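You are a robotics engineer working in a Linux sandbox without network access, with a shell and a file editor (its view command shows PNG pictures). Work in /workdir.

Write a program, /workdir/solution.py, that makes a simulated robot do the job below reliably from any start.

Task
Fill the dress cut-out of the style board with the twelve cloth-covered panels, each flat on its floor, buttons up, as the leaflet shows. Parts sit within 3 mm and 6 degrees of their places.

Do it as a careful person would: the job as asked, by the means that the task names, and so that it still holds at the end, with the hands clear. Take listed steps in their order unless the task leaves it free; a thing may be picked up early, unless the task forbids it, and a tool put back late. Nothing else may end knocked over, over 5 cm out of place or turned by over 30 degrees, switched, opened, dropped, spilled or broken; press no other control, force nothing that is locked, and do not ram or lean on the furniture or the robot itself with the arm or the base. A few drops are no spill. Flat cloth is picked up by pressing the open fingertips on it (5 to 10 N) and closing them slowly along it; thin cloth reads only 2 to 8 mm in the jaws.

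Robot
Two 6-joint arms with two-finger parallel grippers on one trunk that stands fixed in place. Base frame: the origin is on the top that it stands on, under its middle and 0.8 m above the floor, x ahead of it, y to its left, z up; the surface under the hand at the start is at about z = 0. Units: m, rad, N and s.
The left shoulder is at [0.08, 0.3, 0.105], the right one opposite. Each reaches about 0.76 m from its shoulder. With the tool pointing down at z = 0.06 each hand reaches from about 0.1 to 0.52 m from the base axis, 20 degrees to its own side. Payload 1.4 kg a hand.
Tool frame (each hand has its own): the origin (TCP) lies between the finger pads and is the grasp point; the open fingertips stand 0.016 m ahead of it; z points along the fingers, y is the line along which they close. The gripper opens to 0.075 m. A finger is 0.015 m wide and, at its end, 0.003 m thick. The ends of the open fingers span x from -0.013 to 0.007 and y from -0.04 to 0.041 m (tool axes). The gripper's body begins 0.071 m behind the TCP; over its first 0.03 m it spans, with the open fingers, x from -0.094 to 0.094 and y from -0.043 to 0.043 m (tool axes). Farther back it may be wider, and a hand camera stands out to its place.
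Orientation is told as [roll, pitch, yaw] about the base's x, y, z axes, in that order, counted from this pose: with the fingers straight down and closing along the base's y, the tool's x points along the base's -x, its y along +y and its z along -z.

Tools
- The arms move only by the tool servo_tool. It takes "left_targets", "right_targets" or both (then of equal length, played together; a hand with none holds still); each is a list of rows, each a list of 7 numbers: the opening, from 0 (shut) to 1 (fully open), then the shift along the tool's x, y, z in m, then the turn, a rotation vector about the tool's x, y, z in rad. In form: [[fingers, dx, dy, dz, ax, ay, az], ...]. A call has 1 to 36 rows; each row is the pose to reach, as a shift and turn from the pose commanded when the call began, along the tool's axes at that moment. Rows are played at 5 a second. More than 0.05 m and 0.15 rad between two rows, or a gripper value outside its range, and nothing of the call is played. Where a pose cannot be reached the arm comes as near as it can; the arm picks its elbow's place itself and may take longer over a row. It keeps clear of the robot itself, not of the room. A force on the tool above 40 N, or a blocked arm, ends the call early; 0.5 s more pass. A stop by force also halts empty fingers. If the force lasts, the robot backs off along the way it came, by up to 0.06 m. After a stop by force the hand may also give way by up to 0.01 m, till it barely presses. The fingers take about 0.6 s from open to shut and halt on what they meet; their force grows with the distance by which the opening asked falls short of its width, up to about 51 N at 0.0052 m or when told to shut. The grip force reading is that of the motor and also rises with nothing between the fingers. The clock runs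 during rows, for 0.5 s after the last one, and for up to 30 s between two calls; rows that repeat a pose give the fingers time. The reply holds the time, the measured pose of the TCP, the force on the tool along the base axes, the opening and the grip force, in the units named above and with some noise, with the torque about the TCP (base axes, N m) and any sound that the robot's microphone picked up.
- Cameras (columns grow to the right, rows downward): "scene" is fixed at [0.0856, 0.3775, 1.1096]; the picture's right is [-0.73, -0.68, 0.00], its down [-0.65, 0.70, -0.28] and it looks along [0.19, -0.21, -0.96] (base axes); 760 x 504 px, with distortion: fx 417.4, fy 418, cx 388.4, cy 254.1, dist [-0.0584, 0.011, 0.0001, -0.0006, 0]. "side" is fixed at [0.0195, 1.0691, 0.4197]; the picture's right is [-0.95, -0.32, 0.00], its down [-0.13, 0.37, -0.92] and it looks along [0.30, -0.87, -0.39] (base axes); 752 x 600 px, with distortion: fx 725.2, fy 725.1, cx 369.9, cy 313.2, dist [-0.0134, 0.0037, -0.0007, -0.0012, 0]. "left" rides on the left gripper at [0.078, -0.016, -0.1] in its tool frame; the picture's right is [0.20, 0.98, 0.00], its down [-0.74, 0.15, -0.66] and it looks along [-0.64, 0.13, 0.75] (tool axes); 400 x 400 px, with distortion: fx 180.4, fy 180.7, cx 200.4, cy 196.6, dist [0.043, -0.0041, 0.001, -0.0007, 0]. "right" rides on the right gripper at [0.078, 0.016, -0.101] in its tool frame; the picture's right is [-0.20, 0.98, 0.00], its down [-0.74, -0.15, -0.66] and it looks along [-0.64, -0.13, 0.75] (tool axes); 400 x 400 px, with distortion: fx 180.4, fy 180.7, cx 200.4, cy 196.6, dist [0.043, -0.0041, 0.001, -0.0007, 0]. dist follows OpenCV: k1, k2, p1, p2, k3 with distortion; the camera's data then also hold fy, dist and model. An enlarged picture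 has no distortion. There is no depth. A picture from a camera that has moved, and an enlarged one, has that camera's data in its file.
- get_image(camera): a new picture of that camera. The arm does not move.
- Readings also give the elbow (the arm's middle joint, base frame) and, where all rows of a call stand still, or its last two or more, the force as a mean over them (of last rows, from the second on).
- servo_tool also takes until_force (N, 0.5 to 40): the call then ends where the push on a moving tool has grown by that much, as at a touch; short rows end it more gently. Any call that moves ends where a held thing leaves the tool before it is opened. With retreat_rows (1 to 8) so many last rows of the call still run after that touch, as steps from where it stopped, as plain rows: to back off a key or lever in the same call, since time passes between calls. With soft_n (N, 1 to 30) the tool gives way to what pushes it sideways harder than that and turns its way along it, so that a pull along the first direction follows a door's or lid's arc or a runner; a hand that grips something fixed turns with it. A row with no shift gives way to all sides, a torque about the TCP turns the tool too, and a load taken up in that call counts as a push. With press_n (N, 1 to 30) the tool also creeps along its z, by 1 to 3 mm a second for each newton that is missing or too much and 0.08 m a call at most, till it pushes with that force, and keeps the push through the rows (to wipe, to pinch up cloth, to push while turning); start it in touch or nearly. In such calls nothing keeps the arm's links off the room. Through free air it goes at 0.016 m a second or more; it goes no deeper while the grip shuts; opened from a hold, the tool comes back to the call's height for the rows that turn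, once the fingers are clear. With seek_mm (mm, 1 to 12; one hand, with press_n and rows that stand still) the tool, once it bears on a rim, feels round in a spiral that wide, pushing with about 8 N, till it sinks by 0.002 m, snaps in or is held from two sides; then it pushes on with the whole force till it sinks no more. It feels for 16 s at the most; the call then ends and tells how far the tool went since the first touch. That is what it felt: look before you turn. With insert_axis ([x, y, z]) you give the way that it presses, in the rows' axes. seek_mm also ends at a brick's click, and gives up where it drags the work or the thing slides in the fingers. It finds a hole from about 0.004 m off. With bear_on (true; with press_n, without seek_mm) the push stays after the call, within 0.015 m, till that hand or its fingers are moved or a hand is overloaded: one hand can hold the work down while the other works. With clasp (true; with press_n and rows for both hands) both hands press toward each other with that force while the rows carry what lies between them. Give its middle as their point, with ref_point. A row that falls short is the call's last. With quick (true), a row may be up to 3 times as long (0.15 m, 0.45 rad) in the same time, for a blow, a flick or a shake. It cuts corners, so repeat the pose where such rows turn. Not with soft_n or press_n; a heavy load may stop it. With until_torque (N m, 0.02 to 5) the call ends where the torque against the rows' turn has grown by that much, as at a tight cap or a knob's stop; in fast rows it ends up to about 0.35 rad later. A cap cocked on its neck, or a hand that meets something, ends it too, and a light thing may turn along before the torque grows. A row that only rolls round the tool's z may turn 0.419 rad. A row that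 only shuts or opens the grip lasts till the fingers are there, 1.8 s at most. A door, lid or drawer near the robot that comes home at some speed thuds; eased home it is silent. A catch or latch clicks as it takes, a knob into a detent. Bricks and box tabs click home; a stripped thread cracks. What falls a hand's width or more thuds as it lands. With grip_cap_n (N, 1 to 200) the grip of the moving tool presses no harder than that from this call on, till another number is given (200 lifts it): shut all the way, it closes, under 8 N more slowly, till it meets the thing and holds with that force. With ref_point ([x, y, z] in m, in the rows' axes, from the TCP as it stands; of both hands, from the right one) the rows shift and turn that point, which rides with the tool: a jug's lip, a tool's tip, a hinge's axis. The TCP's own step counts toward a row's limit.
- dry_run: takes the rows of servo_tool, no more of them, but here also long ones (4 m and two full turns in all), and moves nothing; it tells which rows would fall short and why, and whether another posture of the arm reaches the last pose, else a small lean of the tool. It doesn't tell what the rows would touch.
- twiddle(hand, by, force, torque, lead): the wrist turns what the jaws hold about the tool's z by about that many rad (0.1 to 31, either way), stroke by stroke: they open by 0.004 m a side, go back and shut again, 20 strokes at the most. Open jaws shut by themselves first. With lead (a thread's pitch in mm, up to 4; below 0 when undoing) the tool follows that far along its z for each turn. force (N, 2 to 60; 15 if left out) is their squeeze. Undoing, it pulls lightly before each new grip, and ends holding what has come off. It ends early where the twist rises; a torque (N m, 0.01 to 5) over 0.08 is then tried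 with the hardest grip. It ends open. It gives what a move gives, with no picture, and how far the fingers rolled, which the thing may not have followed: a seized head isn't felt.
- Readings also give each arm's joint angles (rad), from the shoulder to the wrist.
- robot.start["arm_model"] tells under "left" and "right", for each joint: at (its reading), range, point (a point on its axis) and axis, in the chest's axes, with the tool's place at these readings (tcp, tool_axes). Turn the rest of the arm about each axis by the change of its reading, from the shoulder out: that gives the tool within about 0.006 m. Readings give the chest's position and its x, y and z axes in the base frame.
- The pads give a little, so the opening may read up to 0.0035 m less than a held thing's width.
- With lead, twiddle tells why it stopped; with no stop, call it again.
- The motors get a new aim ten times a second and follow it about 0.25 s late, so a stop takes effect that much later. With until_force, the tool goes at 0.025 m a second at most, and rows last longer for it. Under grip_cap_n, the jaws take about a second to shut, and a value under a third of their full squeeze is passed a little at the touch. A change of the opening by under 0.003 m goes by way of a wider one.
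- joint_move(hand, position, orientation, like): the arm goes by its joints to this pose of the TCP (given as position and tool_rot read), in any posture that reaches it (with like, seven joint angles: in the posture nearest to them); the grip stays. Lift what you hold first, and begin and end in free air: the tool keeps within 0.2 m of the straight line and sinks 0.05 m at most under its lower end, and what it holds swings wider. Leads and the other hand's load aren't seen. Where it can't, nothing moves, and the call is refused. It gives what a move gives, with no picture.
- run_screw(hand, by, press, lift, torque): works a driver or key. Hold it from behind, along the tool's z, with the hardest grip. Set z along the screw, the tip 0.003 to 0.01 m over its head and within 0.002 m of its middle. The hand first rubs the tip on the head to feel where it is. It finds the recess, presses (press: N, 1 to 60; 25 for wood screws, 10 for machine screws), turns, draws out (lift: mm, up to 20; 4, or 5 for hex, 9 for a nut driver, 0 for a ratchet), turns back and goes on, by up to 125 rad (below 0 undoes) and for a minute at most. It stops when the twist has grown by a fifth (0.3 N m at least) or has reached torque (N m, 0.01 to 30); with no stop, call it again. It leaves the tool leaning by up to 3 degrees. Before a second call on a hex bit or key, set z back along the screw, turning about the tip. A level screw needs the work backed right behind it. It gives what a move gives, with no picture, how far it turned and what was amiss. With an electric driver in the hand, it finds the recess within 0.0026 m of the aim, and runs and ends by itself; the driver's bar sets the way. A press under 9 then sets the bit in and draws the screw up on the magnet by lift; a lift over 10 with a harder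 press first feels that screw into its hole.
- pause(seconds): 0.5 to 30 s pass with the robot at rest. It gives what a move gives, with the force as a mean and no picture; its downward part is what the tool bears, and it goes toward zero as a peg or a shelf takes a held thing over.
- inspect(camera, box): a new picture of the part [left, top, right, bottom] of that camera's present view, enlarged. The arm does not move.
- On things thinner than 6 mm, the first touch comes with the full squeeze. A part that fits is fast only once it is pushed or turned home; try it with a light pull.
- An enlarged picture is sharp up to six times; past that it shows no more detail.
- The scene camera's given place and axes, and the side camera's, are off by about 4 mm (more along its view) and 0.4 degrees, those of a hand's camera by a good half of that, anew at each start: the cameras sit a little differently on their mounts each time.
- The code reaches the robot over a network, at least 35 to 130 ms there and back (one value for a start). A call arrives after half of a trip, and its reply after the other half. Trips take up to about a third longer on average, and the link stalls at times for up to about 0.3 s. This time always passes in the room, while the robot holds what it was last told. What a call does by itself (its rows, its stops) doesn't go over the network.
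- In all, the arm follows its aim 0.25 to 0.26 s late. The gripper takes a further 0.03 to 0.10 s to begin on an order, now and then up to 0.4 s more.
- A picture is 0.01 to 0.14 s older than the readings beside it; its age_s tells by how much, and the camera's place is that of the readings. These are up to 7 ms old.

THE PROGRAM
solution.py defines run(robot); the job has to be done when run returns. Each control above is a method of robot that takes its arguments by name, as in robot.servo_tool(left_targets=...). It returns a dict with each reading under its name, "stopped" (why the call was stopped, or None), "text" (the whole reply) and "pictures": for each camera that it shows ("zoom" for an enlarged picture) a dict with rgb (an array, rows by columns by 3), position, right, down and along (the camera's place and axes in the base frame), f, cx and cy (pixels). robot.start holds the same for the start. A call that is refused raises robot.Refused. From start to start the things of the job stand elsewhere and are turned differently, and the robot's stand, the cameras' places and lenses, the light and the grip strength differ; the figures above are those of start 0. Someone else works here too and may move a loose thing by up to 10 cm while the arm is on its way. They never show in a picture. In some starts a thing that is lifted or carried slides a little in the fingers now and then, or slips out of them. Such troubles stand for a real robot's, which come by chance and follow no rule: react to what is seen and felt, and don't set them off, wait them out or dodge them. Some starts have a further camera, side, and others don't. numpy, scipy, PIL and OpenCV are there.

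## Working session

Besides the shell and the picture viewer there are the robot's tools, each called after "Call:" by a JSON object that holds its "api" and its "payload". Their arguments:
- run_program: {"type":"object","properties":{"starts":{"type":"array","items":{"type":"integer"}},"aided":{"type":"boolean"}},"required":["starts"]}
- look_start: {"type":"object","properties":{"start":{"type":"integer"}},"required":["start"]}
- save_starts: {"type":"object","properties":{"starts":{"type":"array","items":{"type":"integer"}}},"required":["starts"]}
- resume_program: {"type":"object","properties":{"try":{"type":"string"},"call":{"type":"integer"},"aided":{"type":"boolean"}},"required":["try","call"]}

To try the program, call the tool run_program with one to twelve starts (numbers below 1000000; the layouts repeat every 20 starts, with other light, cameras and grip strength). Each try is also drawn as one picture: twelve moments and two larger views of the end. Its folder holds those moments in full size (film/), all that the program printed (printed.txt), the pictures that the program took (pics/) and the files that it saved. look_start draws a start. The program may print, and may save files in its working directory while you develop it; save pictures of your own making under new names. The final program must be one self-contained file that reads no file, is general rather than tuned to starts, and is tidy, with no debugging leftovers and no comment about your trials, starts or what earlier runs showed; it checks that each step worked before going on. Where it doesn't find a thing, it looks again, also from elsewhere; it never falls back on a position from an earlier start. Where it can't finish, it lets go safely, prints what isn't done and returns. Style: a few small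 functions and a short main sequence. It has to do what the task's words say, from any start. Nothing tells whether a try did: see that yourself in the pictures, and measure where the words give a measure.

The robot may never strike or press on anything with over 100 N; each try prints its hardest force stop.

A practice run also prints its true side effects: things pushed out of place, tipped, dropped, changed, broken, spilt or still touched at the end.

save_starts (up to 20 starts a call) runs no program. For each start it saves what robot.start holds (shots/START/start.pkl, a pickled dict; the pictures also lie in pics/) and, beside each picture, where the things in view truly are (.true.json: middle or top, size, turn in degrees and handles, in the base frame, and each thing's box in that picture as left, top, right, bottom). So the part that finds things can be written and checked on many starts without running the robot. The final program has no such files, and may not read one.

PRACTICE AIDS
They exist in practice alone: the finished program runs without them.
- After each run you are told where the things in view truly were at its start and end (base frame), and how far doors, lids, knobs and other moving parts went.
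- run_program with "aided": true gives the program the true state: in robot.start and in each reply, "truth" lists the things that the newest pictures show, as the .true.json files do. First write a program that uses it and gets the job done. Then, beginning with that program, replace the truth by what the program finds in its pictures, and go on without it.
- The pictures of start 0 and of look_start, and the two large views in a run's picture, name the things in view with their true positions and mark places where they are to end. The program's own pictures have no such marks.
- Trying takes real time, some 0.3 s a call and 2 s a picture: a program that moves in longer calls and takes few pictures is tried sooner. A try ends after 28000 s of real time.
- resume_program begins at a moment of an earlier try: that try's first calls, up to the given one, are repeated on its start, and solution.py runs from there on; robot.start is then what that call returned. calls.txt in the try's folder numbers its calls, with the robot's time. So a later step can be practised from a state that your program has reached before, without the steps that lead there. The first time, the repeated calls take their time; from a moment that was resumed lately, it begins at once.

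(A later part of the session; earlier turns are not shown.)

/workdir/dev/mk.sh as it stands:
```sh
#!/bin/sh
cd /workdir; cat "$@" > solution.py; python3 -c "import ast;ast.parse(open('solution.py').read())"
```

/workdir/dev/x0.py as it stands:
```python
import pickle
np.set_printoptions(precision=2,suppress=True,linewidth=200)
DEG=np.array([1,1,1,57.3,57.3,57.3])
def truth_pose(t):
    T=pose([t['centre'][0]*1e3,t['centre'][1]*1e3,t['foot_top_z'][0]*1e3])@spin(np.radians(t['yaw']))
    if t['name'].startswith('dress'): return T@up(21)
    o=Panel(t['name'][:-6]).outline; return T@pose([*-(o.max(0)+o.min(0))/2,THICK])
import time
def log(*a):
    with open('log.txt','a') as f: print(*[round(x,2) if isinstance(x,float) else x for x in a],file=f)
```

```bash
cd /workdir; cat src/a_*.py src/b_*.py
```

```text
"""Fill the dress cut-out of the style board with its twelve panels, in the leaflet's order.

Lengths are in mm and poses are 4 x 4 matrices. A panel's frame lies on its top face under the
button; the board's frame lies in the middle of its top face, with y toward the neckline.
"""
from collections import namedtuple
from functools import lru_cache

import cv2
import numpy as np
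from numpy.linalg import inv, norm
from scipy.ndimage import gaussian_filter1d, map_coordinates
from scipy.optimize import linprog
from scipy.spatial.transform import Rotation

# ---------------------------------------------------------------- poses

def pose(shift=(0, 0, 0), turn=(0, 0, 0)):
    """Pose from a shift and a rotation vector or matrix."""
    result = np.eye(4)
    result[:3, :3] = turn if np.ndim(turn) == 2 else Rotation.from_rotvec(turn).as_matrix()
    result[:3, 3] = shift
    return result


def twist(frame):
    """A pose's shift and rotation vector as six numbers."""
    return np.r_[frame[:3, 3], Rotation.from_matrix(frame[:3, :3]).as_rotvec()]


def apply(frame, points):
    return np.asarray(points) @ frame[:3, :3].T + frame[:3, 3]


def up(height):
    return pose((0, 0, height))


def spin(angle):
    return pose(turn=(0, 0, angle))


def heading(frame):
    return np.arctan2(frame[1, 0], frame[0, 0])


def slope(frame):
    return np.arccos(np.clip(frame[2, 2], -1, 1))


def levelled(frame, height):
    return pose((*frame[:2, 3], height)) @ spin(heading(frame))


def at_height(points, height):
    return np.c_[points, np.full(len(points), height)]


def mirrored(outline):
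    return [(-x, y) for x, y in reversed(outline)]


def normals(outline):
    """Outward normals of an anticlockwise polygon's sides."""
    sides = np.roll(outline, -1, 0) - outline
    return sides[:, ::-1] * (1, -1) / norm(sides, axis=1, keepdims=True)


def gap(first, second):
    """The distance between two convex polygons across a side; below 0 where they overlap."""
    return max(((b[:, None] - a) * normals(a)).sum(2).min(0).max() for a, b in ((first, second), (second, first)))


class Setback(Exception):
    """A step didn't work."""


# ---------------------------------------------------------------- the dress

BOARD_TOP, CUT_DEPTH, THICK, BUTTON_RADIUS, BUTTON_TOP = 21.0, 7.0, 15.0, 8.0, 15.0
HALF_DRESS = [(96, -139), (60, -87), (52, -21), (68, -21), (34, 24), (34, 46), (46, 91),
              (88, 71), (105, 109), (52, 133), (22, 139)]
DRESS = np.array(HALF_DRESS + [(0, 106)] + mirrored(HALF_DRESS), float)
CARD = np.array([(120, -160), (120, 160), (-120, 160), (-120, -160)], float)
WALL_PLAY, PANEL_PLAY = 0.2, 0.5    # the cut-out is this much larger, a panel this much smaller

BODICE = [(0, 46), (34, 46), (46, 91), (52, 133), (22, 139), (0, 106)]
SLEEVE = [(46, 91), (88, 71), (105, 109), (52, 133)]
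PEPLUM = [(0, -21), (68, -21), (34, 24), (0, 24)]
GORE = [(21, -87), (60, -87), (52, -21), (16, -21)]
FLOUNCE = [(0, -139), (96, -139), (60, -87), (0, -87)]
LEAFLET = {
    "pink bodice": mirrored(BODICE), "yellow bodice": BODICE,
    "green sleeve": mirrored(SLEEVE), "blue sleeve": SLEEVE,
    "purple waistband": [(-34, 24), (34, 24), (34, 46), (-34, 46)],
    "orange peplum": mirrored(PEPLUM), "teal peplum": PEPLUM,
    "blue gore": mirrored(GORE), "green gore": GORE,
    "red gore": [(-21, -87), (21, -87), (16, -21), (-16, -21)],
    "yellow flounce": mirrored(FLOUNCE), "pink flounce": FLOUNCE,
}

REPEAT = 21.25    # the prints repeat on one staggered lattice over the whole dress
DYES = dict(pink=(228, 90, 146), yellow=(228, 186, 35), green=(40, 135, 75), blue=(40, 72, 170),
            purple=(95, 45, 135), orange=(228, 108, 35), teal=(25, 135, 135), red=(195, 40, 45),
            white=(238, 235, 220), ink=(50, 40, 40))


def rings(x, y, lean):
    """A motif is a list of signed distances, one for each dye, drawn over one another."""
    r = np.hypot(x, y)
    return [r - 7.5, r - 5.25, r - 2.7]


def fan(x, y, lean):
    r, angle = np.hypot(x, y), abs(np.arctan2(x, y))
    return [np.maximum(r - 8.95, r * (angle - np.radians(a))) for a in (70, 50, 30, 10)] + [r - 2.55]


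def leaf(x, y, lean):
    along, across = (x + lean * y) / np.sqrt(2), abs(y - lean * x) / np.sqrt(2)
    blade = (across - 3.85 * (1 - (along / 9.3) ** 2)) / np.hypot(1, 0.089 * along)
    return [np.maximum(blade, -across - 0.1), np.hypot(abs(x) - REPEAT / 2, y) - 1.6]


def diamond(x, y, lean):
    d = 0.781 * abs(x) + 0.625 * abs(y)
    return [d - 5.08, d - 2.65]


PRINTS = dict(pink=(rings, "yellow pink white"), teal=(rings, "yellow teal pink"),
              yellow=(fan, "red red red red green"), orange=(fan, "blue blue blue blue white"),
              green=(leaf, "yellow orange"), red=(leaf, "white yellow"),
              blue=(diamond, "orange white"), purple=(diamond, "yellow white"))


def cloth(colour, x, y, step):
    """The printed cloth of a ground colour at the dress coordinates x, y."""
    motif, dyes = PRINTS[colour]
    row = np.round((y - 1) / REPEAT)
    shapes = motif((x + (row + 1) * REPEAT / 2) % REPEAT - REPEAT / 2, y - 1 - row * REPEAT, row % 2 * 2 - 1)
    image = np.zeros((*x.shape, 3)) + DYES[colour]
    for shape, dye in zip(shapes, dyes.split()):
        for distance, paint in ((shape, dye), (abs(shape) - 0.3, "ink")):
            image += np.clip(0.5 - distance / step, 0, 1)[..., None] * (DYES[paint] - image)
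    return np.float32(image)


class Panel:
    def __init__(self, name):
        self.name, self.colour = name, name.split()[0]
        moments = cv2.moments(np.float32(LEAFLET[name]))
        middle = np.array([moments["m10"], moments["m01"]]) / moments["m00"]
        self.outline = LEAFLET[name] - middle
        self.seat = pose((*middle, THICK - CUT_DEPTH))    # its place, in the board's frame
        self.laid = None     # where it was last seen in the cut-out, in the board's frame
        self.loose = None    # where it was last seen elsewhere, in the base frame
        self.attempts = 0

    @lru_cache(maxsize=None)
    def face(self, step):
        """The top face on a grid: points, colours and which points lie clear of the edge."""
        (x0, y0), (nx, ny) = self.outline.min(0), np.int32(np.ptp(self.outline, axis=0) / step)
        fine = round(step / 0.25)
        x, y = np.meshgrid(x0 + 0.25 * np.arange(nx * fine), y0 + 0.25 * np.arange(ny * fine))
        image = cloth(self.colour, x + self.seat[0, 3], y + self.seat[1, 3], 0.25)
        points, image = (cv2.resize(a, (nx, ny), interpolation=cv2.INTER_AREA) for a in (np.dstack([x, y]), image))
        outside = ((points[:, :, None] - self.outline) * normals(self.outline)).sum(3).max(2)
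        return points, image, outside < -1.8

    def corners(self, frame):
        """Where the corners of the underside lie, seen from above."""
        return apply(frame, at_height(self.outline, -THICK))[:, :2]

    def solids(self, frame, depth=THICK):
        """Corners of the body, down to the depth, and of the button."""
        angles = np.arange(12) * np.pi / 6
        circle = BUTTON_RADIUS * np.c_[np.cos(angles), np.sin(angles)]
        body = np.r_[at_height(self.outline, 0), at_height(self.outline, -depth)]
        button = np.r_[at_height(circle * 1.12, 0), at_height(circle * 1.12, 13), at_height(circle * 0.7, BUTTON_TOP)]
        return [apply(frame, body), apply(frame, button)]

    def sits(self, frame):
        """Whether the panel, at this pose in the board's frame, lies on the floor at its place."""
        miss = twist(inv(self.seat) @ frame)
        return norm(miss[:2]) < 3 and abs(miss[5]) < np.radians(6) and miss[2] < 2.5 and slope(frame) < 0.06

# ---------------------------------------------------------------- seeing

def camera_frame(picture):
    axes = np.array([picture["right"], picture["down"], picture["along"]]).T
    return pose(1000 * np.array(picture["position"]), Rotation.from_matrix(axes).as_matrix())


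class View:
    """A picture, the pose of its camera and the convex solids that stand in its way."""

    def __init__(self, picture, frame=None, blockers=()):
        self.picture, self.rgb = picture, np.float32(picture["rgb"])
        self.lens = np.array([[picture["f"], 0, picture["cx"]], [0, picture["f"], picture["cy"]], [0, 0, 1]])
        self.frame = camera_frame(picture) if frame is None else frame
        self.blockers = list(blockers)

    def eye(self, frame):
        return (inv(frame) @ self.frame)[:3, 3]

    def project(self, points):
        rays = apply(inv(self.frame), points) @ self.lens.T
        return rays[..., :2] / np.maximum(rays[..., 2:], 1)

    def clear(self, solids=(), margin=3):
        """1 for each pixel that no solid covers."""
        mask = np.ones(self.rgb.shape[:2], np.float32)
        for solid in [*self.blockers, *solids]:
            cv2.fillConvexPoly(mask, cv2.convexHull(np.int32(self.project(solid) * 8)), 0, shift=3)
        return cv2.erode(mask, np.ones((2 * margin + 1,) * 2), borderValue=0)

    def flatten(self, image, frame, corner, shape, step):
        """The image as it lies on a grid in the frame's xy plane."""
        pixels = step * self.lens[0, 0] / norm(self.eye(frame))
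        if pixels > 1.3:
            image = cv2.GaussianBlur(image, (0, 0), 0.4 * np.sqrt(pixels ** 2 - 1))
        grid = np.array([[step, 0, corner[0]], [0, step, corner[1]], [0, 0, 1]])
        warp = self.lens @ (inv(self.frame) @ frame)[:3, [0, 1, 3]] @ grid
        return cv2.warpPerspective(image, warp, (int(shape[1]), int(shape[0])),
                                   flags=cv2.WARP_INVERSE_MAP | cv2.INTER_LINEAR)


def blur(image, sigma):
    return cv2.GaussianBlur(image, (0, 0), sigma)


def hue(rgb):
    """Two colour coordinates that shadows leave alone; grey is 0."""
    return np.float32(rgb @ [[1, 0.5], [-1, 0.5], [0, -1]] / (rgb.sum(-1, keepdims=True) + 15))


def detail(rgb, mask, sigma):
    """The band-passed logarithm of the masked image, with brightness played down."""
    weight = np.float32(np.dstack([mask] * 3))
    level = np.log(blur(rgb * weight, sigma) / (blur(weight, sigma) + 1e-6) + 0.12 * rgb[mask].mean())
    level -= 0.6 * level.mean(2, keepdims=True)
    level -= blur(level * weight, 4 * sigma) / (blur(weight, 4 * sigma) + 1e-6)
    return level / (level[mask].std() + 1e-6)


def best_match(image, template, mask=None):
    """Highest correlation of the template in the image, and the column and row of its corner."""
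    scores = cv2.matchTemplate(image, template, cv2.TM_CCOEFF_NORMED, mask=mask)
    scores[~(abs(scores) <= 1)] = 0
    _, score, _, place = cv2.minMaxLoc(scores)
    return score, np.array(place)


Fit = namedtuple("Fit", "frame doubt score")


def doubt_of(across, height, tilt, turn):
    """A pose's covariance from its standard deviations."""
    return np.diag(np.square([across, across, height, tilt, tilt, turn]))


ANY_POSE, FLAT, ROUGHLY = doubt_of(30, 20, 0.15, 0.5), doubt_of(30, 5, 0.01, 0.5), doubt_of(4, 1.5, 0.007, 0.02)


def pose_step(view, frame, points, gradients, errors, guess, doubt):
    """One Gauss-Newton step from errors, in standard deviations, at points of the frame's xy plane."""
    eye, (x, y), (gx, gy) = view.eye(frame), points.T, gradients.T
    gz = (gx * (x - eye[0]) + gy * (y - eye[1])) / eye[2]
    jacobian = np.c_[gx, gy, gz, gz * y, -gz * x, gy * x - gx * y]
    remaining = inv(jacobian.T @ jacobian + inv(doubt))
    step = remaining @ (jacobian.T @ errors + inv(doubt) @ twist(inv(frame) @ guess))
    return frame @ pose(step[:3], step[3:]), remaining


def visible_face(view, panel, frame, step):
    points, _, inner = panel.face(step)
    clear = view.clear(panel.solids(frame)[1:])
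    return inner & (view.flatten(clear, frame, points[0, 0], inner.shape, step) > 0.9)


def fit_panel(view, panel, guess, doubt):
    """Align the panel's print with the picture. The score is the correlation reached."""
    frame = guess
    for step in (2, 1, 0.5):
        points, model, _ = panel.face(step)
        for _ in range(8):
            mask = visible_face(view, panel, frame, step)
            if mask.sum() * step ** 2 < 150 or view.eye(frame)[2] < 5:
                return Fit(guess, doubt, 0)
            wanted = detail(model, mask, np.hypot(1.6, 0.25 / step))
            seen = detail(view.flatten(view.rgb, frame, points[0, 0], mask.shape, step), mask, 1.6)
            score = float(np.mean(wanted[mask] * seen[mask]))
            slopes = np.stack(np.gradient((wanted + seen) / 2, step, axis=(1, 0)), -1)[mask]
            errors = (wanted - seen)[mask]
            power = np.square(errors).mean(1, keepdims=True)
            weight, last = 1 / (1 + power / (3 * power.mean())) / (12 * errors.std()), frame
            frame, remaining = pose_step(view, frame, np.repeat(points[mask], 3, 0),
                                         (slopes * weight[..., None]).reshape(-1, 2),
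                                         (errors * weight).ravel(), guess, doubt)
            if norm(twist(inv(last) @ frame) * (1, 1, 0.3, 10, 10, 30)) < 0.08 * step:
                break
    return Fit(frame, remaining, score)


def match_panel(view, panel, guesses, reach, turns, step=2):
    """Slide the panel's colours round each guess at each of the turns. Gives the best fits, best first."""
    points, model, inner = panel.face(step)
    clear, pad, found = view.clear(margin=1)[..., None], round(reach / step), []
    colours = hue(view.rgb) * clear + hue(model)[inner].mean(0) * (1 - clear)
    for frame in (guess @ spin(turn) for guess in guesses for turn in turns):
        eye = view.eye(frame)
        mask = inner & (norm(points + 8 * eye[:2] / eye[2], axis=2) > BUTTON_RADIUS + 1)
        area = view.flatten(colours, frame, points[0, 0] - pad * step, np.add(mask.shape, 2 * pad), step)
        score, place = best_match(blur(area, 0.6), blur(hue(model), 0.7), np.float32(mask))
        found.append((score, frame @ pose((*(place - pad) * step, 0))))
    return [frame for _, frame in sorted(found, key=lambda item: -item[0])]


def distinct(frames, count, weights):
    """The first so many poses that differ from each other by more than 10 weighted mm."""
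    kept = []
    for frame in frames:
        if len(kept) < count and all(norm(twist(inv(other) @ frame) * weights) > 10 for other in kept):
            kept.append(frame)
    return kept


def agreement(view, panel, frame):
    """How well the colours agree with the print all over the face and end at its outline, from 0 to 1."""
    points, model, inner = panel.face(1)
    mask = visible_face(view, panel, frame, 1)
    if mask.sum() < 0.25 * inner.sum():
        return 0
    wanted = hue(blur(model, 0.8))[mask]
    seen = hue(blur(view.flatten(view.rgb, frame, points[0, 0], mask.shape, 1), 0.6))[mask]
    if norm(np.median(seen - wanted, axis=0)) > 0.2:
        return 0
    around = view.clear(panel.solids(frame), 1) > view.clear(panel.solids(frame), 6)
    spill = np.sum(norm(hue(view.rgb[around]) - np.median(seen, 0), axis=1) < 0.12) / (around.sum() + 1)
    wanted, seen = wanted - wanted.mean(0), seen - seen.mean(0)
    return float((wanted * seen).sum() / (norm(wanted) * norm(seen) + 1e-6)) * (1 - min(spill, 0.15))


def find_panel(view, panel, guesses, reach, turns, doubt):
    """The panel's pose within reach of one of the guesses; None if it isn't there."""
    best, least = None, 0.66
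    for frame in distinct(match_panel(view, panel, guesses, reach, turns), 4, (1, 1, 1, 30, 30, 30)):
        frame, _, score = fit_panel(view, panel, frame, doubt)
        score *= agreement(view, panel, frame)
        if score > least:
            best, least = frame, score
    log('   find', panel.name, least)
    return best


@lru_cache(maxsize=None)
def board_edges():
    """Points along the rim of the cut-out, and the ways from dark to light there."""
    spots = [(a + t * (b - a) / norm(b - a) + WALL_PLAY * normal, normal)
             for a, b, normal in zip(DRESS, np.roll(DRESS, -1, 0), normals(DRESS))
             for t in np.arange(2.5, norm(b - a) - 2.5, 1.5)]
    return np.array(spots).swapaxes(0, 1)


def edge_offsets(view, frame, reach, solids):
    """For each visible edge point: its index, how far off the picture shows it, and if it shows at all."""
    points, ways = board_edges()
    offsets = np.linspace(-reach - 1, reach + 1, 61)
    probes = (points[:, None] + offsets[:, None] * ways[:, None]).reshape(-1, 2)
    pixels = view.project(apply(frame, at_height(probes, 0))).T[::-1].reshape(2, len(points), -1)
    index = np.flatnonzero(map_coordinates(view.clear(solids, 4), pixels[:, :, 30], order=1) > 0.99)
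    profiles = map_coordinates(view.rgb.min(2), pixels[:, index], order=1, mode="nearest")
    spacing = offsets[1] - offsets[0]
    rise = gaussian_filter1d(profiles, max(0.35 / spacing, 1), axis=1, order=1)
    peak = rise[:, 1:-1].argmax(1) + 1
    before, at, after = (rise[np.arange(len(peak)), peak + k] for k in (-1, 0, 1))
    shift = offsets[peak] + spacing * np.clip((after - before) / (4 * at - 2 * before - 2 * after + 1e-9), -1, 1)
    return index, shift, (at / spacing > 0.08 * profiles.max(1)) & (abs(shift) < reach)


def fit_board(view, guess, doubt, solids, reaches):
    """Align the board's edges with the picture. The score is the share of edge points met."""
    (points, ways), frame = board_edges(), guess
    for reach in reaches:
        index, shift, shows = edge_offsets(view, frame, reach, solids(frame))
        if shows.sum() < 12:
            return Fit(guess, doubt, 0)
        spots, way = points[index][shows], ways[index][shows]
        rays = apply(frame, at_height(spots + shift[shows, None] * way, 0))
        for spread in reach * np.array([1, 0.5, 0.3, 0.2, 0.2]):
            eye, ends = view.eye(frame), apply(inv(frame), rays)
            hits = eye[:2] + (ends[:, :2] - eye[:2]) * eye[2] / (eye[2] - ends[:, 2:])
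            errors = ((hits - spots) * way).sum(1)
            weight = 1 / (1 + (errors / spread) ** 2) / (0.6 * reach)
            frame, remaining = pose_step(view, frame, spots, way * weight[:, None], errors * weight, guess, doubt)
    return Fit(frame, remaining, np.sum(abs(errors) < 0.5) / (len(index) + 8))


def match_board(view, guess, reach, turns, step=3):
    """Slide the board's light top and dark cut-out round the guess at each of the turns."""
    corner, pad, found = CARD.min(0) - 4 * step, round(reach / step), []
    model = np.zeros(np.int32(-2 * corner[::-1] / step), np.float32)
    for outline, level in ((CARD * 1.04, -0.5), (CARD, 1), (DRESS, -1)):
        cv2.fillPoly(model, [np.int32((outline - corner) / step * 8)], level, shift=3)
    model -= blur(model, 5)
    layers = np.dstack([np.log(view.rgb.min(2) + 10), view.clear()])
    for turn in turns:
        frame = guess @ spin(turn)
        light, clear = cv2.split(view.flatten(layers, frame, corner - pad * step, np.add(model.shape, 2 * pad), step))
        clear = np.float32(clear > 0.95)
        light = np.clip(light - blur(light * clear, 5) / (blur(clear, 5) + 1e-6), -0.3, 0.3) * clear
        _, score, _, place = cv2.minMaxLoc(cv2.matchTemplate(light, model, cv2.TM_CCORR))
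        found.append((score, frame @ pose((*(np.array(place) - pad) * step, 0))))
    return max(found, key=lambda item: item[0])[1]


FINGER = [(16, -4, 5.5, 2.6), (14.5, -7, 7, 3), (-10, -28, 7, 6.5), (-52, -75, 7, 21), (-71, -94, 7, 24)]


def hand_solids(opening):
    """Convex pieces of the hand in the tool frame; FINGER lists z, least x, most x and thickness."""
    body = [(x, y, z) for x in (-94, 7) for y in (-48, 48) for z in (-64, -100)]
    fingers = [[(x, side * (opening / 2 + y), z) for z, *span, thick in FINGER[k:k + 2] for x in span for y in (0, thick)]
               for side in (-1, 1) for k in range(len(FINGER) - 1)]
    return [np.array(solid) for solid in [body, *fingers]]


def mount_from_fingers(pictures, mount, opening):
    """The hand camera's true pose in the tool frame, from where the two fingertips stay dark in all pictures."""
    view = View(pictures[0], mount, hand_solids(opening))
    seen = np.log(np.float32([picture["rgb"] for picture in pictures]).max((0, 3)) + 10)
    seen, drawn = (np.pad(image, 60, mode="edge") for image in (seen, blur(view.clear(margin=0), 1)))
    across, sums, scores = 0, 0, []
    for side in (-1, 1):
        tip = np.array([6.5, side * (opening / 2 + 1.5), 13])
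        pixel = view.project(tip)
        x, y = np.int32(pixel) + 60
        score, place = best_match(seen[y - 50:y + 54, x - 50:x + 50], drawn[y - 16:y + 20, x - 16:x + 16])
        ray = mount[:3, :3] @ inv(view.lens) @ (*(pixel + place - 34), 1)
        off_ray = np.eye(3) - np.outer(ray, ray) / (ray @ ray)
        across, sums = across + off_ray, sums + off_ray @ tip
        scores.append(score)
    place = np.linalg.solve(across, sums)
    log('mount', place - mount[:3, 3], scores)
    return pose(place, mount[:3, :3]) if min(scores) > 0.75 and norm(place - mount[:3, 3]) < 9 else mount
```

```bash
cd /workdir; cat src/c_*.py src/d_*.py src/e_*.py
```

```text
# ---------------------------------------------------------------- the arms

DOWN = pose(turn=(0, np.pi, 0))
SHOULDER, LINKS, FORE_BEND, TOOL = 20.0, np.array([264.1, 252.3, 74.0]), 0.2403, (43.9, 0, 166.4)
LIMITS = np.array([(-2.2, 2.2), (-1.53, 2.05), (0.55, 3.05), (-1.53, 1.53), (-1.53, 1.53), (-2.05, 2.05)])
DEAD_BAND = np.array([2.5, 3, 2.7, 8, 1, 8]) / 1000
FULL_OPENING, EASE = 75, (0.4, 0.15, 0.05, 0.015, 0)
WIDE, MEDIUM, CLOSE = (0, 0, 400, 400), (55, 15, 345, 305), (100, 80, 300, 280)


def forward(joints):
    """The tool's pose, from the arm's base."""
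    angles = np.cumsum(joints[1:4]) - (0, FORE_BEND, 0)
    wrist = pose((SHOULDER + LINKS @ np.sin(angles), 0, LINKS @ np.cos(angles)),
                 Rotation.from_euler("YXZ", [angles[2], *joints[4:]]).as_matrix())
    return spin(joints[0]) @ wrist @ pose(TOOL)


def backward(frames):
    """The joint angles for one or many tool poses. Out of reach, the elbow's lies beyond its limit."""
    x, y, z, _ = (frames @ (*np.negative(TOOL), 1)).T
    swing = np.arctan2(y, x)
    ahead, left, upward = (frames[..., row, :].T for row in range(3))
    ahead, aside = np.cos(swing) * ahead + np.sin(swing) * left, np.cos(swing) * left - np.sin(swing) * ahead
    pitch = np.pi - np.arctan2(ahead[2], -upward[2])
    out, high = np.hypot(x, y) - SHOULDER - LINKS[2] * np.sin(pitch), z - LINKS[2] * np.cos(pitch)
    bend = np.arccos(np.clip((out ** 2 + high ** 2 - LINKS[:2] @ LINKS[:2]) / (2 * LINKS[0] * LINKS[1]), -1, 1))
    lean = np.arctan2(out, high) - np.arctan2(LINKS[1] * np.sin(bend), LINKS[0] + LINKS[1] * np.cos(bend))
    return np.array([swing, lean, bend + FORE_BEND, pitch - lean - bend - FORE_BEND,
                     np.arcsin(-aside[2]), np.arctan2(aside[0], aside[1])]).T


def slack(joints):
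    return np.minimum(joints - LIMITS[:, 0], LIMITS[:, 1] - joints)


class Arm:
    """One arm. It learns by how much its joints and its base are off from what the motors tell."""

    def __init__(self, robot, hand):
        self.robot, self.hand, self.reply = robot, hand, robot.start
        self.base = 1000 * np.add(robot.start["arm_model"][hand]["point"][0][:2] + [0], robot.start["chest position"])
        self.error, self.spread = np.zeros(9), np.diag(np.square([0.01, 0.015, 0.02, 0.06, 0.06, 0.06, 20, 20, 10]))
        self.mount = inv(self.frame()) @ camera_frame(robot.start["pictures"][hand])
        self.opening, self.lead = FULL_OPENING, np.zeros(6)
        self.taken = self.held = None    # the pose of a panel in the fingers: at the grasp, and as last seen

    def reading(self, name):
        return np.array(self.reply[f"{self.hand}_{name}"])

    def joints(self):
        axes = Rotation.from_euler("xyz", self.reading("tool_rot")).as_matrix()
        return backward(pose(1000 * self.reading("position") - self.base, axes) @ DOWN)

    def frame(self, joints=None, change=0):
        """Where the tool truly is, as far as is known."""
        joints, error = self.joints() if joints is None else joints, self.error + change
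        return pose(self.base + error[6:]) @ forward(joints + error[:6])

    def joints_for(self, frame):
        return backward(pose(-self.base - self.error[6:]) @ frame) - self.error[:6]

    def learn(self, seen, known):
        """Kalman update from a thing that the hand's camera shows at one pose and that lies at another."""
        frame = self.frame()
        miss = twist(inv(frame) @ known @ inv(seen) @ frame)
        slopes = np.array([twist(inv(frame) @ self.frame(change=step)) for step in 1e-4 * np.eye(9)]).T / 1e-4
        gain = self.spread @ slopes.T @ inv(slopes @ self.spread @ slopes.T + np.diag([6] * 3 + [1e-4] * 3))
        self.error, self.spread = self.error + gain @ miss, self.spread - gain @ slopes @ self.spread

    def play(self, postures, **options):
        """Go through the joint angles, five a second, leading each joint by what its friction holds back."""
        for first in range(0, len(postures), 36):
            last = self.joints()
            here, rows = inv(forward(last + self.lead)), []
            for posture in postures[first:first + 36]:
                self.lead, last = np.clip(self.lead + 5 * (posture - last), -DEAD_BAND, DEAD_BAND), posture
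                step = twist(here @ forward(posture + self.lead)) / (1000, 1000, 1000, 1, 1, 1)
                rows.append([self.opening / FULL_OPENING, *step.tolist()])
            try:
                self.reply = self.robot.servo_tool(**{f"{self.hand}_targets": rows}, **options)
            except self.robot.Refused as refusal:
                raise Setback(f"a move was refused: {refusal}")
            log('      call', len(rows), list(options), [l for l in self.reply['text'].split('\n') if not l.startswith(('left', 'right', 'chest'))], self.reading("force"), 'dq', 1000 * (self.joints() - last), 'q', last)
            if self.reply["stopped"]:
                raise Setback(f"the {self.hand} arm stopped: {self.reply['stopped']}")

    def move(self, *frames, speed, **options):
        """Take the tool through the poses in steps of at most so many mm, and ease it to rest."""
        steps = [self.joints()]
        for posture in map(self.joints_for, frames):
            change = abs(posture - steps[-1])
            count = int(max(change @ (650, 550, 450, 250, 200, 50) / speed, change.sum() / 0.14)) + 1
            steps += list(np.linspace(steps[-1], posture, count + 1)[1:])
        if slack(steps[-1]).min() < -0.2:
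            raise Setback(f"the {self.hand} arm doesn't reach there")
        self.play(steps[1:-1] + [steps[-1] + rest * (steps[-2] - steps[-1]) for rest in EASE], **options)

    def grip(self, opening):
        self.opening = opening
        self.play([self.joints()] * 2)

    def width(self):
        return 1000 * float(self.reading("grip_width"))

    def picture(self, box):
        return self.robot.inspect(camera=self.hand, box=list(box))["pictures"]["zoom"]

    def look(self, box):
        frame = self.frame()
        return View(self.picture(box), frame @ self.mount, [apply(frame, solid) for solid in hand_solids(self.width())])

# ---------------------------------------------------------------- finding things

LOOSE_TOP = THICK + 4.5    # between a panel on the table and one on a tray
PLAY = doubt_of(0.8, 0.2, 0.004, 0.012)    # of a panel in the cut-out
FROM_AFAR = (12, 8, 6, 4, 2, 1, 1)
ALL_ROUND, NEARLY = np.radians(np.arange(0, 360, 10)), np.radians([-10, -5, 0, 5, 10])
CRUISE = 92
PARKED, ASIDE = dict(left=1.85, right=-0.9), dict(left=-0.5, right=0.5)


class Table:
    """The robot, its arms and where things were last seen."""

    def __init__(self, robot):
        self.robot, self.arms = robot, [Arm(robot, hand) for hand in ("left", "right")]
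        self.panels = [Panel(name) for name in LEAFLET]
        self.board = self.board_guess()
        self.leaflet = self.board @ pose((0, 185, -BOARD_TOP))    # its foot; it stands behind the board

    def laid(self, board):
        """The solids of the panels in the cut-out, as far as they hide its rim."""
        return [solid for p in self.panels if p.laid is not None for solid in p.solids(board @ p.laid, 1)]

    def look(self, frame=None, radius=100):
        """The scene camera's view of a place, or of everything."""
        whole = View(self.robot.start["pictures"]["scene"])
        size = np.array(whole.rgb.shape[1::-1])
        box = np.r_[0, 0, size]
        if frame is not None:
            half = radius * whole.lens[0, 0] / apply(inv(whole.frame), frame[:3, 3])[2]
            middle = np.clip(whole.project(frame[:3, 3]), half, size - half)
            box = np.r_[middle - half, middle + half]
        return View(self.robot.inspect(camera="scene", box=np.int32(box).tolist())["pictures"]["zoom"])

    def board_guess(self):
        return match_board(self.look(), pose((400, 120, BOARD_TOP)), 390, np.radians(np.arange(0, 360, 3)))


def travel(table, arm, goal):
    """Take the hand over the things on the table and round the front of the leaflet."""
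    start, way = arm.frame(), []
    first, last = arm.joints(), arm.joints_for(goal)
    for share in np.linspace(0, 1, 2 + int(norm((goal - start)[:3, 3]) / 30))[1:-1]:
        frame = arm.frame(first + share * (last - first))
        frame[2, 3] = max(CRUISE, start[2, 3] + share * (goal - start)[2, 3])
        while np.all(abs(apply(inv(table.leaflet), frame[:3, 3])[:2] - (0, 130)) < (290, 200)):
            frame[:2, 3] += 0.02 * (arm.base[:2] - frame[:2, 3])
        way.append(frame)
    arm.move(*way, goal, speed=48)


def park(table, arm, swings=PARKED):
    goal = pose((*arm.base[:2], 0)) @ spin(swings[arm.hand]) @ pose((270, 0, 120)) @ DOWN
    if norm((goal - arm.frame())[:3, 3]) > 50:
        travel(table, arm, goal)


def with_panel(view, board, panel):
    """The board's fit, made better by the print of a panel in it, and that panel's pose if it shows there."""
    steps = [pose(*step.reshape(2, 3)) for step in 1e-4 * np.eye(6)]
    lever = np.array([twist(inv(panel.laid) @ step @ panel.laid) for step in steps]).T / 1e-4
    guess, doubt = board.frame @ panel.laid, lever @ board.doubt @ lever.T + PLAY
    fit = fit_panel(view, panel, guess, doubt)
    miss, gain = twist(inv(guess) @ fit.frame), board.doubt @ lever.T @ inv(doubt)
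    score = fit.score * agreement(view, panel, fit.frame)
    if fit.score: log('     mark', panel.name, fit.score, score, miss * DEG, float(miss @ inv(doubt) @ miss))
    if fit.score < 0.8 or miss @ inv(doubt) @ miss > 40:
        return board, None
    frame = board.frame @ pose(*(gain @ miss).reshape(2, 3))
    return Fit(frame, board.doubt + gain @ (fit.doubt - doubt) @ gain.T, max(board.score, score)), fit.frame


def see_board(table, view, guess, doubt, reaches=(6, 4, 2, 1, 1)):
    """The board's pose near a guess, from its rim and the laid panels; None if it doesn't show there."""
    board, shown = fit_board(view, guess, doubt, table.laid, reaches), {}
    log('     rim', board.score, twist(inv(guess) @ board.frame) * DEG)
    if board.score < 0.45:
        board = Fit(guess, doubt, 0)
    laid = [panel for panel in table.panels if panel.laid is not None]
    for panel in sorted(laid, key=lambda p: norm(view.eye(guess @ p.laid))):
        board, shown[panel] = with_panel(view, board, panel)
    for panel, frame in shown.items():
        if frame is not None and panel.sits(inv(board.frame) @ frame):
            panel.laid = levelled(inv(board.frame) @ frame, panel.seat[2, 3])
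    table.fit = board  # log
    return board.frame if board.score > 0.45 else None


def find_board(table):
    """Look for the board with the scene camera: where it was, then all over the table. Gives the view of it."""
    for anywhere in (False, True):
        guess = table.board_guess() if anywhere else table.board
        view = table.look(guess, 190)
        frame = see_board(table, view, guess, FLAT, FROM_AFAR)
        if frame is not None:
            log('board scene', anywhere, table.fit.score, twist(frame) * DEG)
            table.board = levelled(frame, BOARD_TOP)
            view.frame = table.board @ inv(frame) @ view.frame
            return view
    return None


def find_loose(table, overview, panel):
    """Look for a panel all over the table with the scene camera, which can't tell its height or tilt."""
    tiles = [pose((x, y, LOOSE_TOP)) for x in (200, 600) for y in (-280, 120, 520)]
    for spot in distinct(match_panel(overview, panel, tiles, 280, ALL_ROUND, 3), 6, (0.3, 0.3, 0, 0, 0, 0)):
        found = find_panel(table.look(spot), panel, [spot], 36, ALL_ROUND, ANY_POSE)
        if found is not None:
            height = LOOSE_TOP + 16 * np.all(abs((inv(table.board) @ found)[:2, 3]) < CARD[1])
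            ray = (found - overview.frame)[:3, 3]
            log('loose', panel.name, twist(found) * DEG, slope(found) * 57.3)
            return levelled(pose(ray * (height - found[2, 3]) / ray[2]) @ found, height)
    return None


def still_sits(table, view, panel):
    frame = find_panel(view, panel, [table.board @ panel.seat], 6, [0], doubt_of(4, 0.5, 0.005, 0.1))
    log('CHECK', panel.name, frame is not None and twist(inv(table.board @ panel.seat) @ frame) * DEG)
    return frame is not None and panel.sits(inv(table.board) @ frame)


def survey(table):
    """With the hands clear, check the laid panels and find those whose place isn't known."""
    for swings in (PARKED, ASIDE):
        for arm in table.arms:
            park(table, arm, swings)
        view = find_board(table) if swings is PARKED else None
        for panel in table.panels:
            if view is not None and panel.laid is not None and not still_sits(table, view, panel):
                panel.laid = None
        missing, overview = [p for p in table.panels if p.laid is None and p.loose is None], table.look()
        for panel in missing:
            panel.loose = find_loose(table, overview, panel)
        if all(panel.loose is not None for panel in missing):
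            return


def board_from_hand(table, view, doubt=ROUGHLY):
    """The board's pose in a hand camera's view, even if it has been moved; None if it doesn't show."""
    board = see_board(table, view, table.board, doubt)
    if board is None:
        guess = match_board(view, table.board, 120, np.radians(np.arange(-30, 31, 3)))
        board = see_board(table, view, guess, FLAT + doubt, FROM_AFAR)
    return board


def calibrate(table, arm):
    """Learn the camera's place from the fingertips, and the arm's error from the board as two cameras see it."""
    fingers, looks = [arm.picture(CLOSE)], 0
    for x, y, turn in ((0, -60, 0), (50, 20, -0.7), (-50, 20, 0.7), (0, -100, 0.4), (60, -30, 0)):
        way = apply(table.board, (x, y, 0))[:2] - arm.base[:2]
        place = pose((np.clip(norm(way), 280, 480), 0, 115)) @ spin(turn) @ pose(turn=(0, -norm(way) / 1400, 0))
        travel(table, arm, pose((*arm.base[:2], 0)) @ spin(np.arctan2(way[1], way[0])) @ place @ DOWN)
        fingers.append(arm.picture(CLOSE))
        seen = board_from_hand(table, arm.look(WIDE), ANY_POSE)
        if seen is not None:
            log('calib', twist(inv(table.board) @ seen) * DEG)
            arm.learn(seen, table.board)
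            log('error', arm.error * ([57.3] * 6 + [1] * 3))
            looks += 1
        if looks == 3:
            break
    arm.mount = mount_from_fingers(fingers, arm.mount, arm.width())

# ---------------------------------------------------------------- choosing arm and grasp

def grasp_at(tilt, azimuth):
    """The tool's pose in the frame of a panel that it holds by the button, leaning back by the tilt."""
    height = 2.5 + 5.5 * np.cos(tilt) + 7 * abs(np.sin(tilt))
    return up(height) @ spin(azimuth) @ pose(turn=(0, -tilt, 0)) @ DOWN @ up(-10.5)


TILTS = np.radians([-8, 0, 8, 16, 22, 28, 34, 39, 44, 48, 52, 56])
GRASPS = np.array([[grasp_at(tilt, azimuth) for azimuth in ALL_ROUND] for tilt in TILTS])
RESTS = [pose((x, y, THICK)) for x in (-95, 95) for y in (25, -55)]    # on the board, beside the cut-out
MAST = np.array([40, 0])


def above(tool):
    return up(35) @ tool @ up(-20)


def hand_is_clear(table, arm, tools):
    """Whether hand and camera keep off the robot's bases, the things on the table and the leaflet."""
    camera = (tools @ (*1.12 * arm.mount[:3, 3], 1))[..., :3]
    clear = camera[..., 2] > 30
    for foot in (MAST, *(other.base[:2] for other in table.arms)):
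        clear &= norm(camera[..., :2] - foot, axis=-1) > 90
    for frame, radius in [(table.board, 220)] + [(p.loose, 80) for p in table.panels if p.loose is not None]:
        clear &= (camera[..., 2] > 65) | (norm(camera[..., :2] - frame[:2, 3], axis=-1) > radius)
    for corner in (arm.mount[:3, 3] * 1.3, (-94, -45, -71), (-94, 45, -71), (-130, 0, -175)):
        x, y, z, _ = np.moveaxis(inv(table.leaflet) @ tools @ (*corner, 1), -1, 0)
        clear &= (abs(x) > 230) | (y < 0.5 * z - 10)
    return clear


def effort(table, arm, frame):
    """How awkward each grasp of a panel at this pose is; infinite where it can't be made."""
    cost = 4 * TILTS[:, None] ** 2
    for tools in (frame @ GRASPS, above(frame @ GRASPS)):
        joints = arm.joints_for(tools)
        room = slack(joints)
        strain = (3 * np.exp(-abs(room) / 0.1) + 400 * np.maximum(0.04 - room, 0)).sum(-1)
        fine = (room.min(-1) > -0.12) & (joints[..., 0] * np.sign(arm.base[1]) > -1.2)
        cost = np.where(fine & hand_is_clear(table, arm, tools), cost + strain, np.inf)
    return cost + joints[..., 4] ** 2 + 0.1 * joints[..., 5] ** 2


def is_free(table, panel, rest):
    """Whether the panel can lie at this place on the board with room between it and the others."""
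    places = [(p, p.laid) for p in table.panels if p.laid is not None]
    places += [(p, inv(table.board) @ p.loose) for p in table.panels if p.loose is not None and p is not panel]
    return all(gap(panel.corners(rest), other.corners(place)) > 7 for other, place in places)


def routes(table, panel, hops):
    """Ways to the seat with at most so many rests: (effort by grasp, arm, where to put the panel next)."""
    found = [(effort(table, arm, table.board @ panel.seat) + np.where(TILTS < 0.6, 8 * TILTS ** 2, np.inf)[:, None],
              arm, panel.seat) for arm in table.arms]
    if hops:
        onward = routes(table, panel, hops - 1)
        onward = {arm: np.min([cost for cost, other, _ in onward if other is arm], 0) for arm in table.arms}
        for rest in RESTS:
            unturned = {arm: effort(table, arm, table.board @ rest) for arm in table.arms}
            for k, turn in enumerate(ALL_ROUND):
                if is_free(table, panel, rest @ spin(turn)):
                    there = {arm: np.roll(cost, -k, 1) for arm, cost in unturned.items()}
                    later = 3 + min((there[arm] + onward[arm]).min() for arm in table.arms)
                    found += [(there[arm] + later, arm, rest @ spin(turn)) for arm in table.arms]
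    return found


def plan(table, panel):
    """The arm, the grasp and the place on the board for the next move of a loose panel."""
    here = {arm: effort(table, arm, panel.loose) for arm in table.arms}
    cost, arm, place = min(((cost + here[arm], arm, place) for cost, arm, place in routes(table, panel, 2)),
                           key=lambda route: route[0].min())
    if np.isinf(cost.min()):
        raise Setback("it is out of reach")
    index = np.unravel_index(cost.argmin(), cost.shape)
    log('plan', panel.name, arm.hand, 'seat' if place is panel.seat else place[:2, 3], 'tilt', round(TILTS[index[0]] * 57.3), float(cost.min()), arm.joints_for(panel.loose @ GRASPS[index]), arm.joints_for(table.board @ place @ GRASPS[index]))
    return arm, GRASPS[index], place
```

```bash
cd /workdir; cat src/f_*.py
```

```text
# ---------------------------------------------------------------- picking and laying

OPEN, AJAR, HOVER = 36, 25, CUT_DEPTH + 2.5
IN_HAND, LYING = doubt_of(2, 1.5, 0.015, 0.1), doubt_of(4, 1, 0.01, 0.1)
TIPS = [np.eye(4)] + [pose(turn=(0.3 * np.cos(a), 0.3 * np.sin(a), 0)) for a in ALL_ROUND[::9]]


def apart(first, second, weights):
    return norm(twist(inv(first) @ second) * weights)


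def spot(arm, panel, guess):
    """A panel's pose as the hand's camera shows it: at the guess, else moved, raised or tipped."""
    view = arm.look(MEDIUM)
    seen = find_panel(view, panel, [guess], 36, NEARLY, ANY_POSE)
    if seen is None:
        guesses = [levelled(guess, height) @ tip for height in (LOOSE_TOP, LOOSE_TOP + 25) for tip in TIPS]
        return find_panel(arm.look(WIDE), panel, guesses, 110, ALL_ROUND, ANY_POSE)
    free, flat = fit_panel(view, panel, seen, ANY_POSE), fit_panel(view, panel, levelled(seen, seen[2, 3]), FLAT)
    log(' spot', slope(free.frame) * 57.3, free.score, slope(flat.frame) * 57.3, flat.score)
    return flat.frame if flat.score > free.score - 0.02 else free.frame


def pick(table, arm, panel, grasp):
    """Look at a loose panel from above, take it by its button and lift it."""
    arm.opening, expected = OPEN, panel.loose
    travel(table, arm, above(expected @ grasp))
    panel.loose = spot(arm, panel, expected)
    if panel.loose is None or apart(expected, panel.loose, (1, 1, 0.5, 150, 150, 100)) > 35:
        raise Setback("it isn't where it was")
    log(' seen', twist(inv(expected) @ panel.loose) * DEG, panel.loose[2, 3])
    arm.move(up(30) @ panel.loose @ grasp, up(15) @ panel.loose @ grasp, speed=25)
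    seen, _, score = fit_panel(arm.look(CLOSE), panel, panel.loose, ROUGHLY)
    log(' near', twist(inv(panel.loose) @ seen) * DEG, score)
    if score < 0.7:
        raise Setback("it doesn't show between the fingers")
    arm.move(up(10) @ seen @ grasp, seen @ grasp, speed=12)
    log(' at', twist(inv(seen @ grasp) @ arm.frame()) * DEG)
    arm.grip(0)
    log(' grip', arm.width(), arm.reading("finger_force"))
    if not 8 < arm.width() < 20:
        raise Setback("the fingers don't hold its button")
    arm.held = arm.taken = inv(arm.frame()) @ seen
    arm.move(up(12) @ seen @ grasp, above(seen @ grasp), speed=25)


def see_held(arm, view, panel):
    """The held panel's pose; it may have slid in the fingers."""
    guess = arm.frame() @ arm.taken
    fit = fit_panel(view, panel, guess, IN_HAND)
    if fit.score < 0.85 or apart(guess, fit.frame, (1, 1, 1, 100, 100, 20)) > 6:
        found = find_panel(view, panel, [guess @ tip for tip in TIPS], 16, 3 * NEARLY, ANY_POSE)
        log('   SLID', fit.score, twist(inv(guess) @ fit.frame) * DEG, found is not None and twist(inv(guess) @ found) * DEG)
        if found is not None and fit_panel(view, panel, found, IN_HAND).score > fit.score:
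            arm.taken = inv(arm.frame()) @ found
            return found
    if fit.score < 0.7 or arm.width() < 8:
        raise Setback("it doesn't show in the fingers")
    return fit.frame


def sight(table, arm, panel):
    """Where the held panel is, in the board's frame."""
    view, tool = arm.look(MEDIUM), arm.frame()
    frame = see_held(arm, view, panel)
    change = twist(inv(tool @ arm.held) @ frame) * DEG  # log
    arm.held = inv(tool) @ frame
    view.blockers += panel.solids(frame, np.clip(frame[2, 3] - BOARD_TOP - 9, 1, 12))
    board = board_from_hand(table, view)
    if board is None:
        raise Setback("the board doesn't show")
    arm.learn(board, levelled(board, BOARD_TOP))
    moved = twist(inv(table.board) @ board) * DEG  # log
    table.board = levelled(arm.frame() @ inv(tool) @ board, BOARD_TOP)
    log('  sight', twist(inv(panel.seat) @ inv(board) @ frame) * DEG, 'held', change.round(1), arm.width(), 'board', moved.round(1), table.fit.score)
    return inv(board) @ frame


def shift(arm, now, *targets, speed):
    """Move the held panel from where it was sighted through poses in the board's frame."""
    board = arm.frame() @ arm.held @ inv(now)
    arm.move(*(board @ target @ inv(arm.held) for target in targets), speed=speed)


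def bring(table, arm, panel, target, within):
    """Correct the held panel's pose by sight till it is near the target. Gives where it is."""
    for _ in range(5):
        now = sight(table, arm, panel)
        if apart(target, now, (1, 1, 0.3, 30, 30, 50)) < within:
            return now
        shift(arm, now, up(8) @ target, target, speed=25)
    raise Setback("it can't be brought over its place")


def lower(arm, **options):
    """Let the held panel sink straight down till it bears lightly."""
    down = arm.frame()[:3, :3].T @ (0, 0, -1)
    arm.play([arm.joints()] * 16, press_n=3, insert_axis=down.tolist(), **options)


def way_in(table, panel):
    """The shortest step aside from its seat that gives a panel room to pass the laid ones."""
    others = [p.corners(p.laid) for p in table.panels if p.laid is not None]

    def merit(step):
        return min([5] + [gap(panel.corners(step @ panel.seat), other) for other in others]) - norm(step[:2, 3]) / 20

    return max((pose((r * np.cos(a), r * np.sin(a), 0)) for r in (0, 4, 7, 12, 25, 45) for a in ALL_ROUND), key=merit)


def settle(table, arm, panel, hover):
    """Line the panel up just over the card and lower it; it is only steered in the air. True once it sits."""
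    lowered = False
    for _ in range(8):
        now = sight(table, arm, panel)
        height = (now - panel.seat)[2, 3]
        if lowered: log(' LOWERED', panel.name, panel.sits(now))
        if lowered and panel.sits(now):
            return True
        if height > THICK - 1.5 or apart(hover, now, (1, 1, 0, 50, 50, 50)) > 6:
            break
        lowered = not lowered and (height < CUT_DEPTH - 1.5 or apart(hover, now, (1, 1, 0, 10, 10, 40)) < 1.3)
        if lowered:
            lower(arm)
        else:
            shift(arm, now, up(max(HOVER - height, 0)) @ now, up(2.5) @ hover, hover, speed=4)
    shift(arm, now, up(30) @ now, speed=15)
    return False


def insert(table, arm, panel):
    """Come down beside the laid panels, slide up to them over the card and sink into the cut-out."""
    hover = up(HOVER) @ panel.seat
    for _ in range(3):
        aside = way_in(table, panel) @ hover
        now = bring(table, arm, panel, up(25) @ aside, 4)
        shift(arm, now, up(10) @ aside, up(2) @ aside, up(2) @ hover, hover, speed=8)
        if settle(table, arm, panel, hover):
            return
    raise Setback("it doesn't go in")


def rest_at(table, arm, panel, place):
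    """Put the held panel down on the card, for a new grasp."""
    now = bring(table, arm, panel, up(35) @ place, 14)
    shift(arm, now, up(25) @ place, up(5) @ place, speed=15)
    lower(arm)


def release(arm):
    arm.held = None
    arm.grip(AJAR)
    arm.move(up(15) @ arm.frame(), above(arm.frame()), speed=25)


def confirm(table, arm, panel):
    """See that a panel has stayed at its seat once it is let go."""
    view = arm.look(MEDIUM)
    rest_of_view = View(view.picture, view.frame, view.blockers + panel.solids(table.board @ panel.seat, 1))
    board = board_from_hand(table, rest_of_view)
    fit = None if board is None else fit_panel(view, panel, board @ panel.seat, LYING)
    log(' LEFT', panel.name, fit and twist(inv(board @ panel.seat) @ fit.frame) * DEG)
    if fit is None or fit.score < 0.75 or not panel.sits(inv(board) @ fit.frame):
        raise Setback("it hasn't stayed at its place")
    panel.laid = levelled(inv(board) @ fit.frame, panel.seat[2, 3])


def rise(arm):
    arm.move(up(max(0, CRUISE - arm.frame()[2, 3])) @ arm.frame(), speed=20)


def recover(table, arm, panel):
    """Back out after a setback: a panel that is still held goes back to where it was taken."""
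    if arm.held is not None and arm.width() > 8:
        back = panel.loose @ inv(arm.held)
        rise(arm)
        travel(table, arm, above(back))
        arm.move(up(8) @ back, speed=15)
        lower(arm)
    if arm.held is not None:
        arm.held = panel.loose = None
    arm.grip(AJAR)
    rise(arm)


def move_on(table, panel):
    """Take a loose panel to its seat, or to a rest on the way there."""
    if panel.loose is None:
        raise Setback("it can't be found")
    arm, grasp, place = plan(table, panel)
    for other in table.arms:
        if other is not arm:
            park(table, other)
    try:
        pick(table, arm, panel, grasp)
        travel(table, arm, above(table.board @ place @ grasp))
        if place is panel.seat:
            insert(table, arm, panel)
        else:
            rest_at(table, arm, panel, place)
        panel.loose = None if place is panel.seat else table.board @ place
        release(arm)
        if place is panel.seat:
            confirm(table, arm, panel)
    except Setback as setback:
        log('SETBACK', panel.name, setback)
        recover(table, arm, panel)
        raise


def next_panel(table):
    return next((panel for panel in table.panels if panel.laid is None and panel.attempts < 8), None)


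def run(robot):
    table = Table(robot)
    survey(table)
    for arm in reversed(table.arms):
        for other in table.arms:
            park(table, other)
        calibrate(table, arm)
    setbacks = 0  # log
    while panel := next_panel(table):
        panel.attempts += 1
        try:
            move_on(table, panel)
        except Setback as setback:
            print(f"{panel.name}: {setback}")
            setbacks += 1  # log
            if setbacks > 3: break  # log
        if panel.laid is None and panel.loose is None or not next_panel(table):
            survey(table)
    missing = [panel.name for panel in table.panels if panel.laid is None]
    print("Not in place: " + ", ".join(missing) if missing else "All twelve panels sit in the cut-out.")
```

```bash
cd /workdir; dev/mk.sh src/*.py dev/x0.py; wc -l solution.py; ls runs; cat dev/s.py
```

```text
1046 solution.py
002_start1
003_start9
004_start15
004_start18
004_start9
005_start0
006_start15
006_start18
006_start2
006_start4
007_start3
008_start3
009_start1
009_start18
010_start18
011_start0
011_start15
011_start16
011_start2
011_start3
011_start9
012_start0
013_start0
014_start100
014_start103
014_start109
014_start118
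015_start109
015_start118
import sys,re
# usage: s.py RUN [panel] : compact log view
L=open(f'{sys.argv[1]}/log.txt').read().split('\n'); want=sys.argv[2] if len(sys.argv)>2 else None
cur=None;t=0;out=''
def nums(s): return [float(x) for x in re.findall(r'-?\d+\.?\d*',s)]
for l in L:
    m=re.search(r"'t: ([\d.]+)",l)
    if m: t=float(m[1])
    if l.startswith('plan'):
        cur=' '.join(l.split()[1:3])
        if not want or want==cur: out+=f"\n{t:.0f} "+re.sub(' +',' ',l[5:l.index('tilt')+7])+': '
    if want and want!=cur: continue
    if 'sight' in l:
        n=nums(l)
        out+= '('+' '.join(f'{x:.1f}' for x in n[:3])+(' r'+','.join(f'{x:.0f}' for x in n[3:6]) if max(map(abs,n[3:6]))>1.5 else '')+')' if want else '.'
        if max(map(abs,n[6:12]))>(1 if want else 3.5): out+='H'+str([round(x) for x in n[6:12]]).replace(' ','')
        if max(map(abs,n[13:19]))>(3 if want else 6): out+='B'+str([round(x) for x in n[13:19]]).replace(' ','')
    if 'LOWERED' in l: out+='+' if 'True' in l else 'x'
    if 'LEFT' in l: out+=' L'+str([round(x,1) for x in nums(l)]).replace(' ','')
    if 'SETBACK' in l: out+=' !'+' '.join(l.split()[3:16])
print(out)
```

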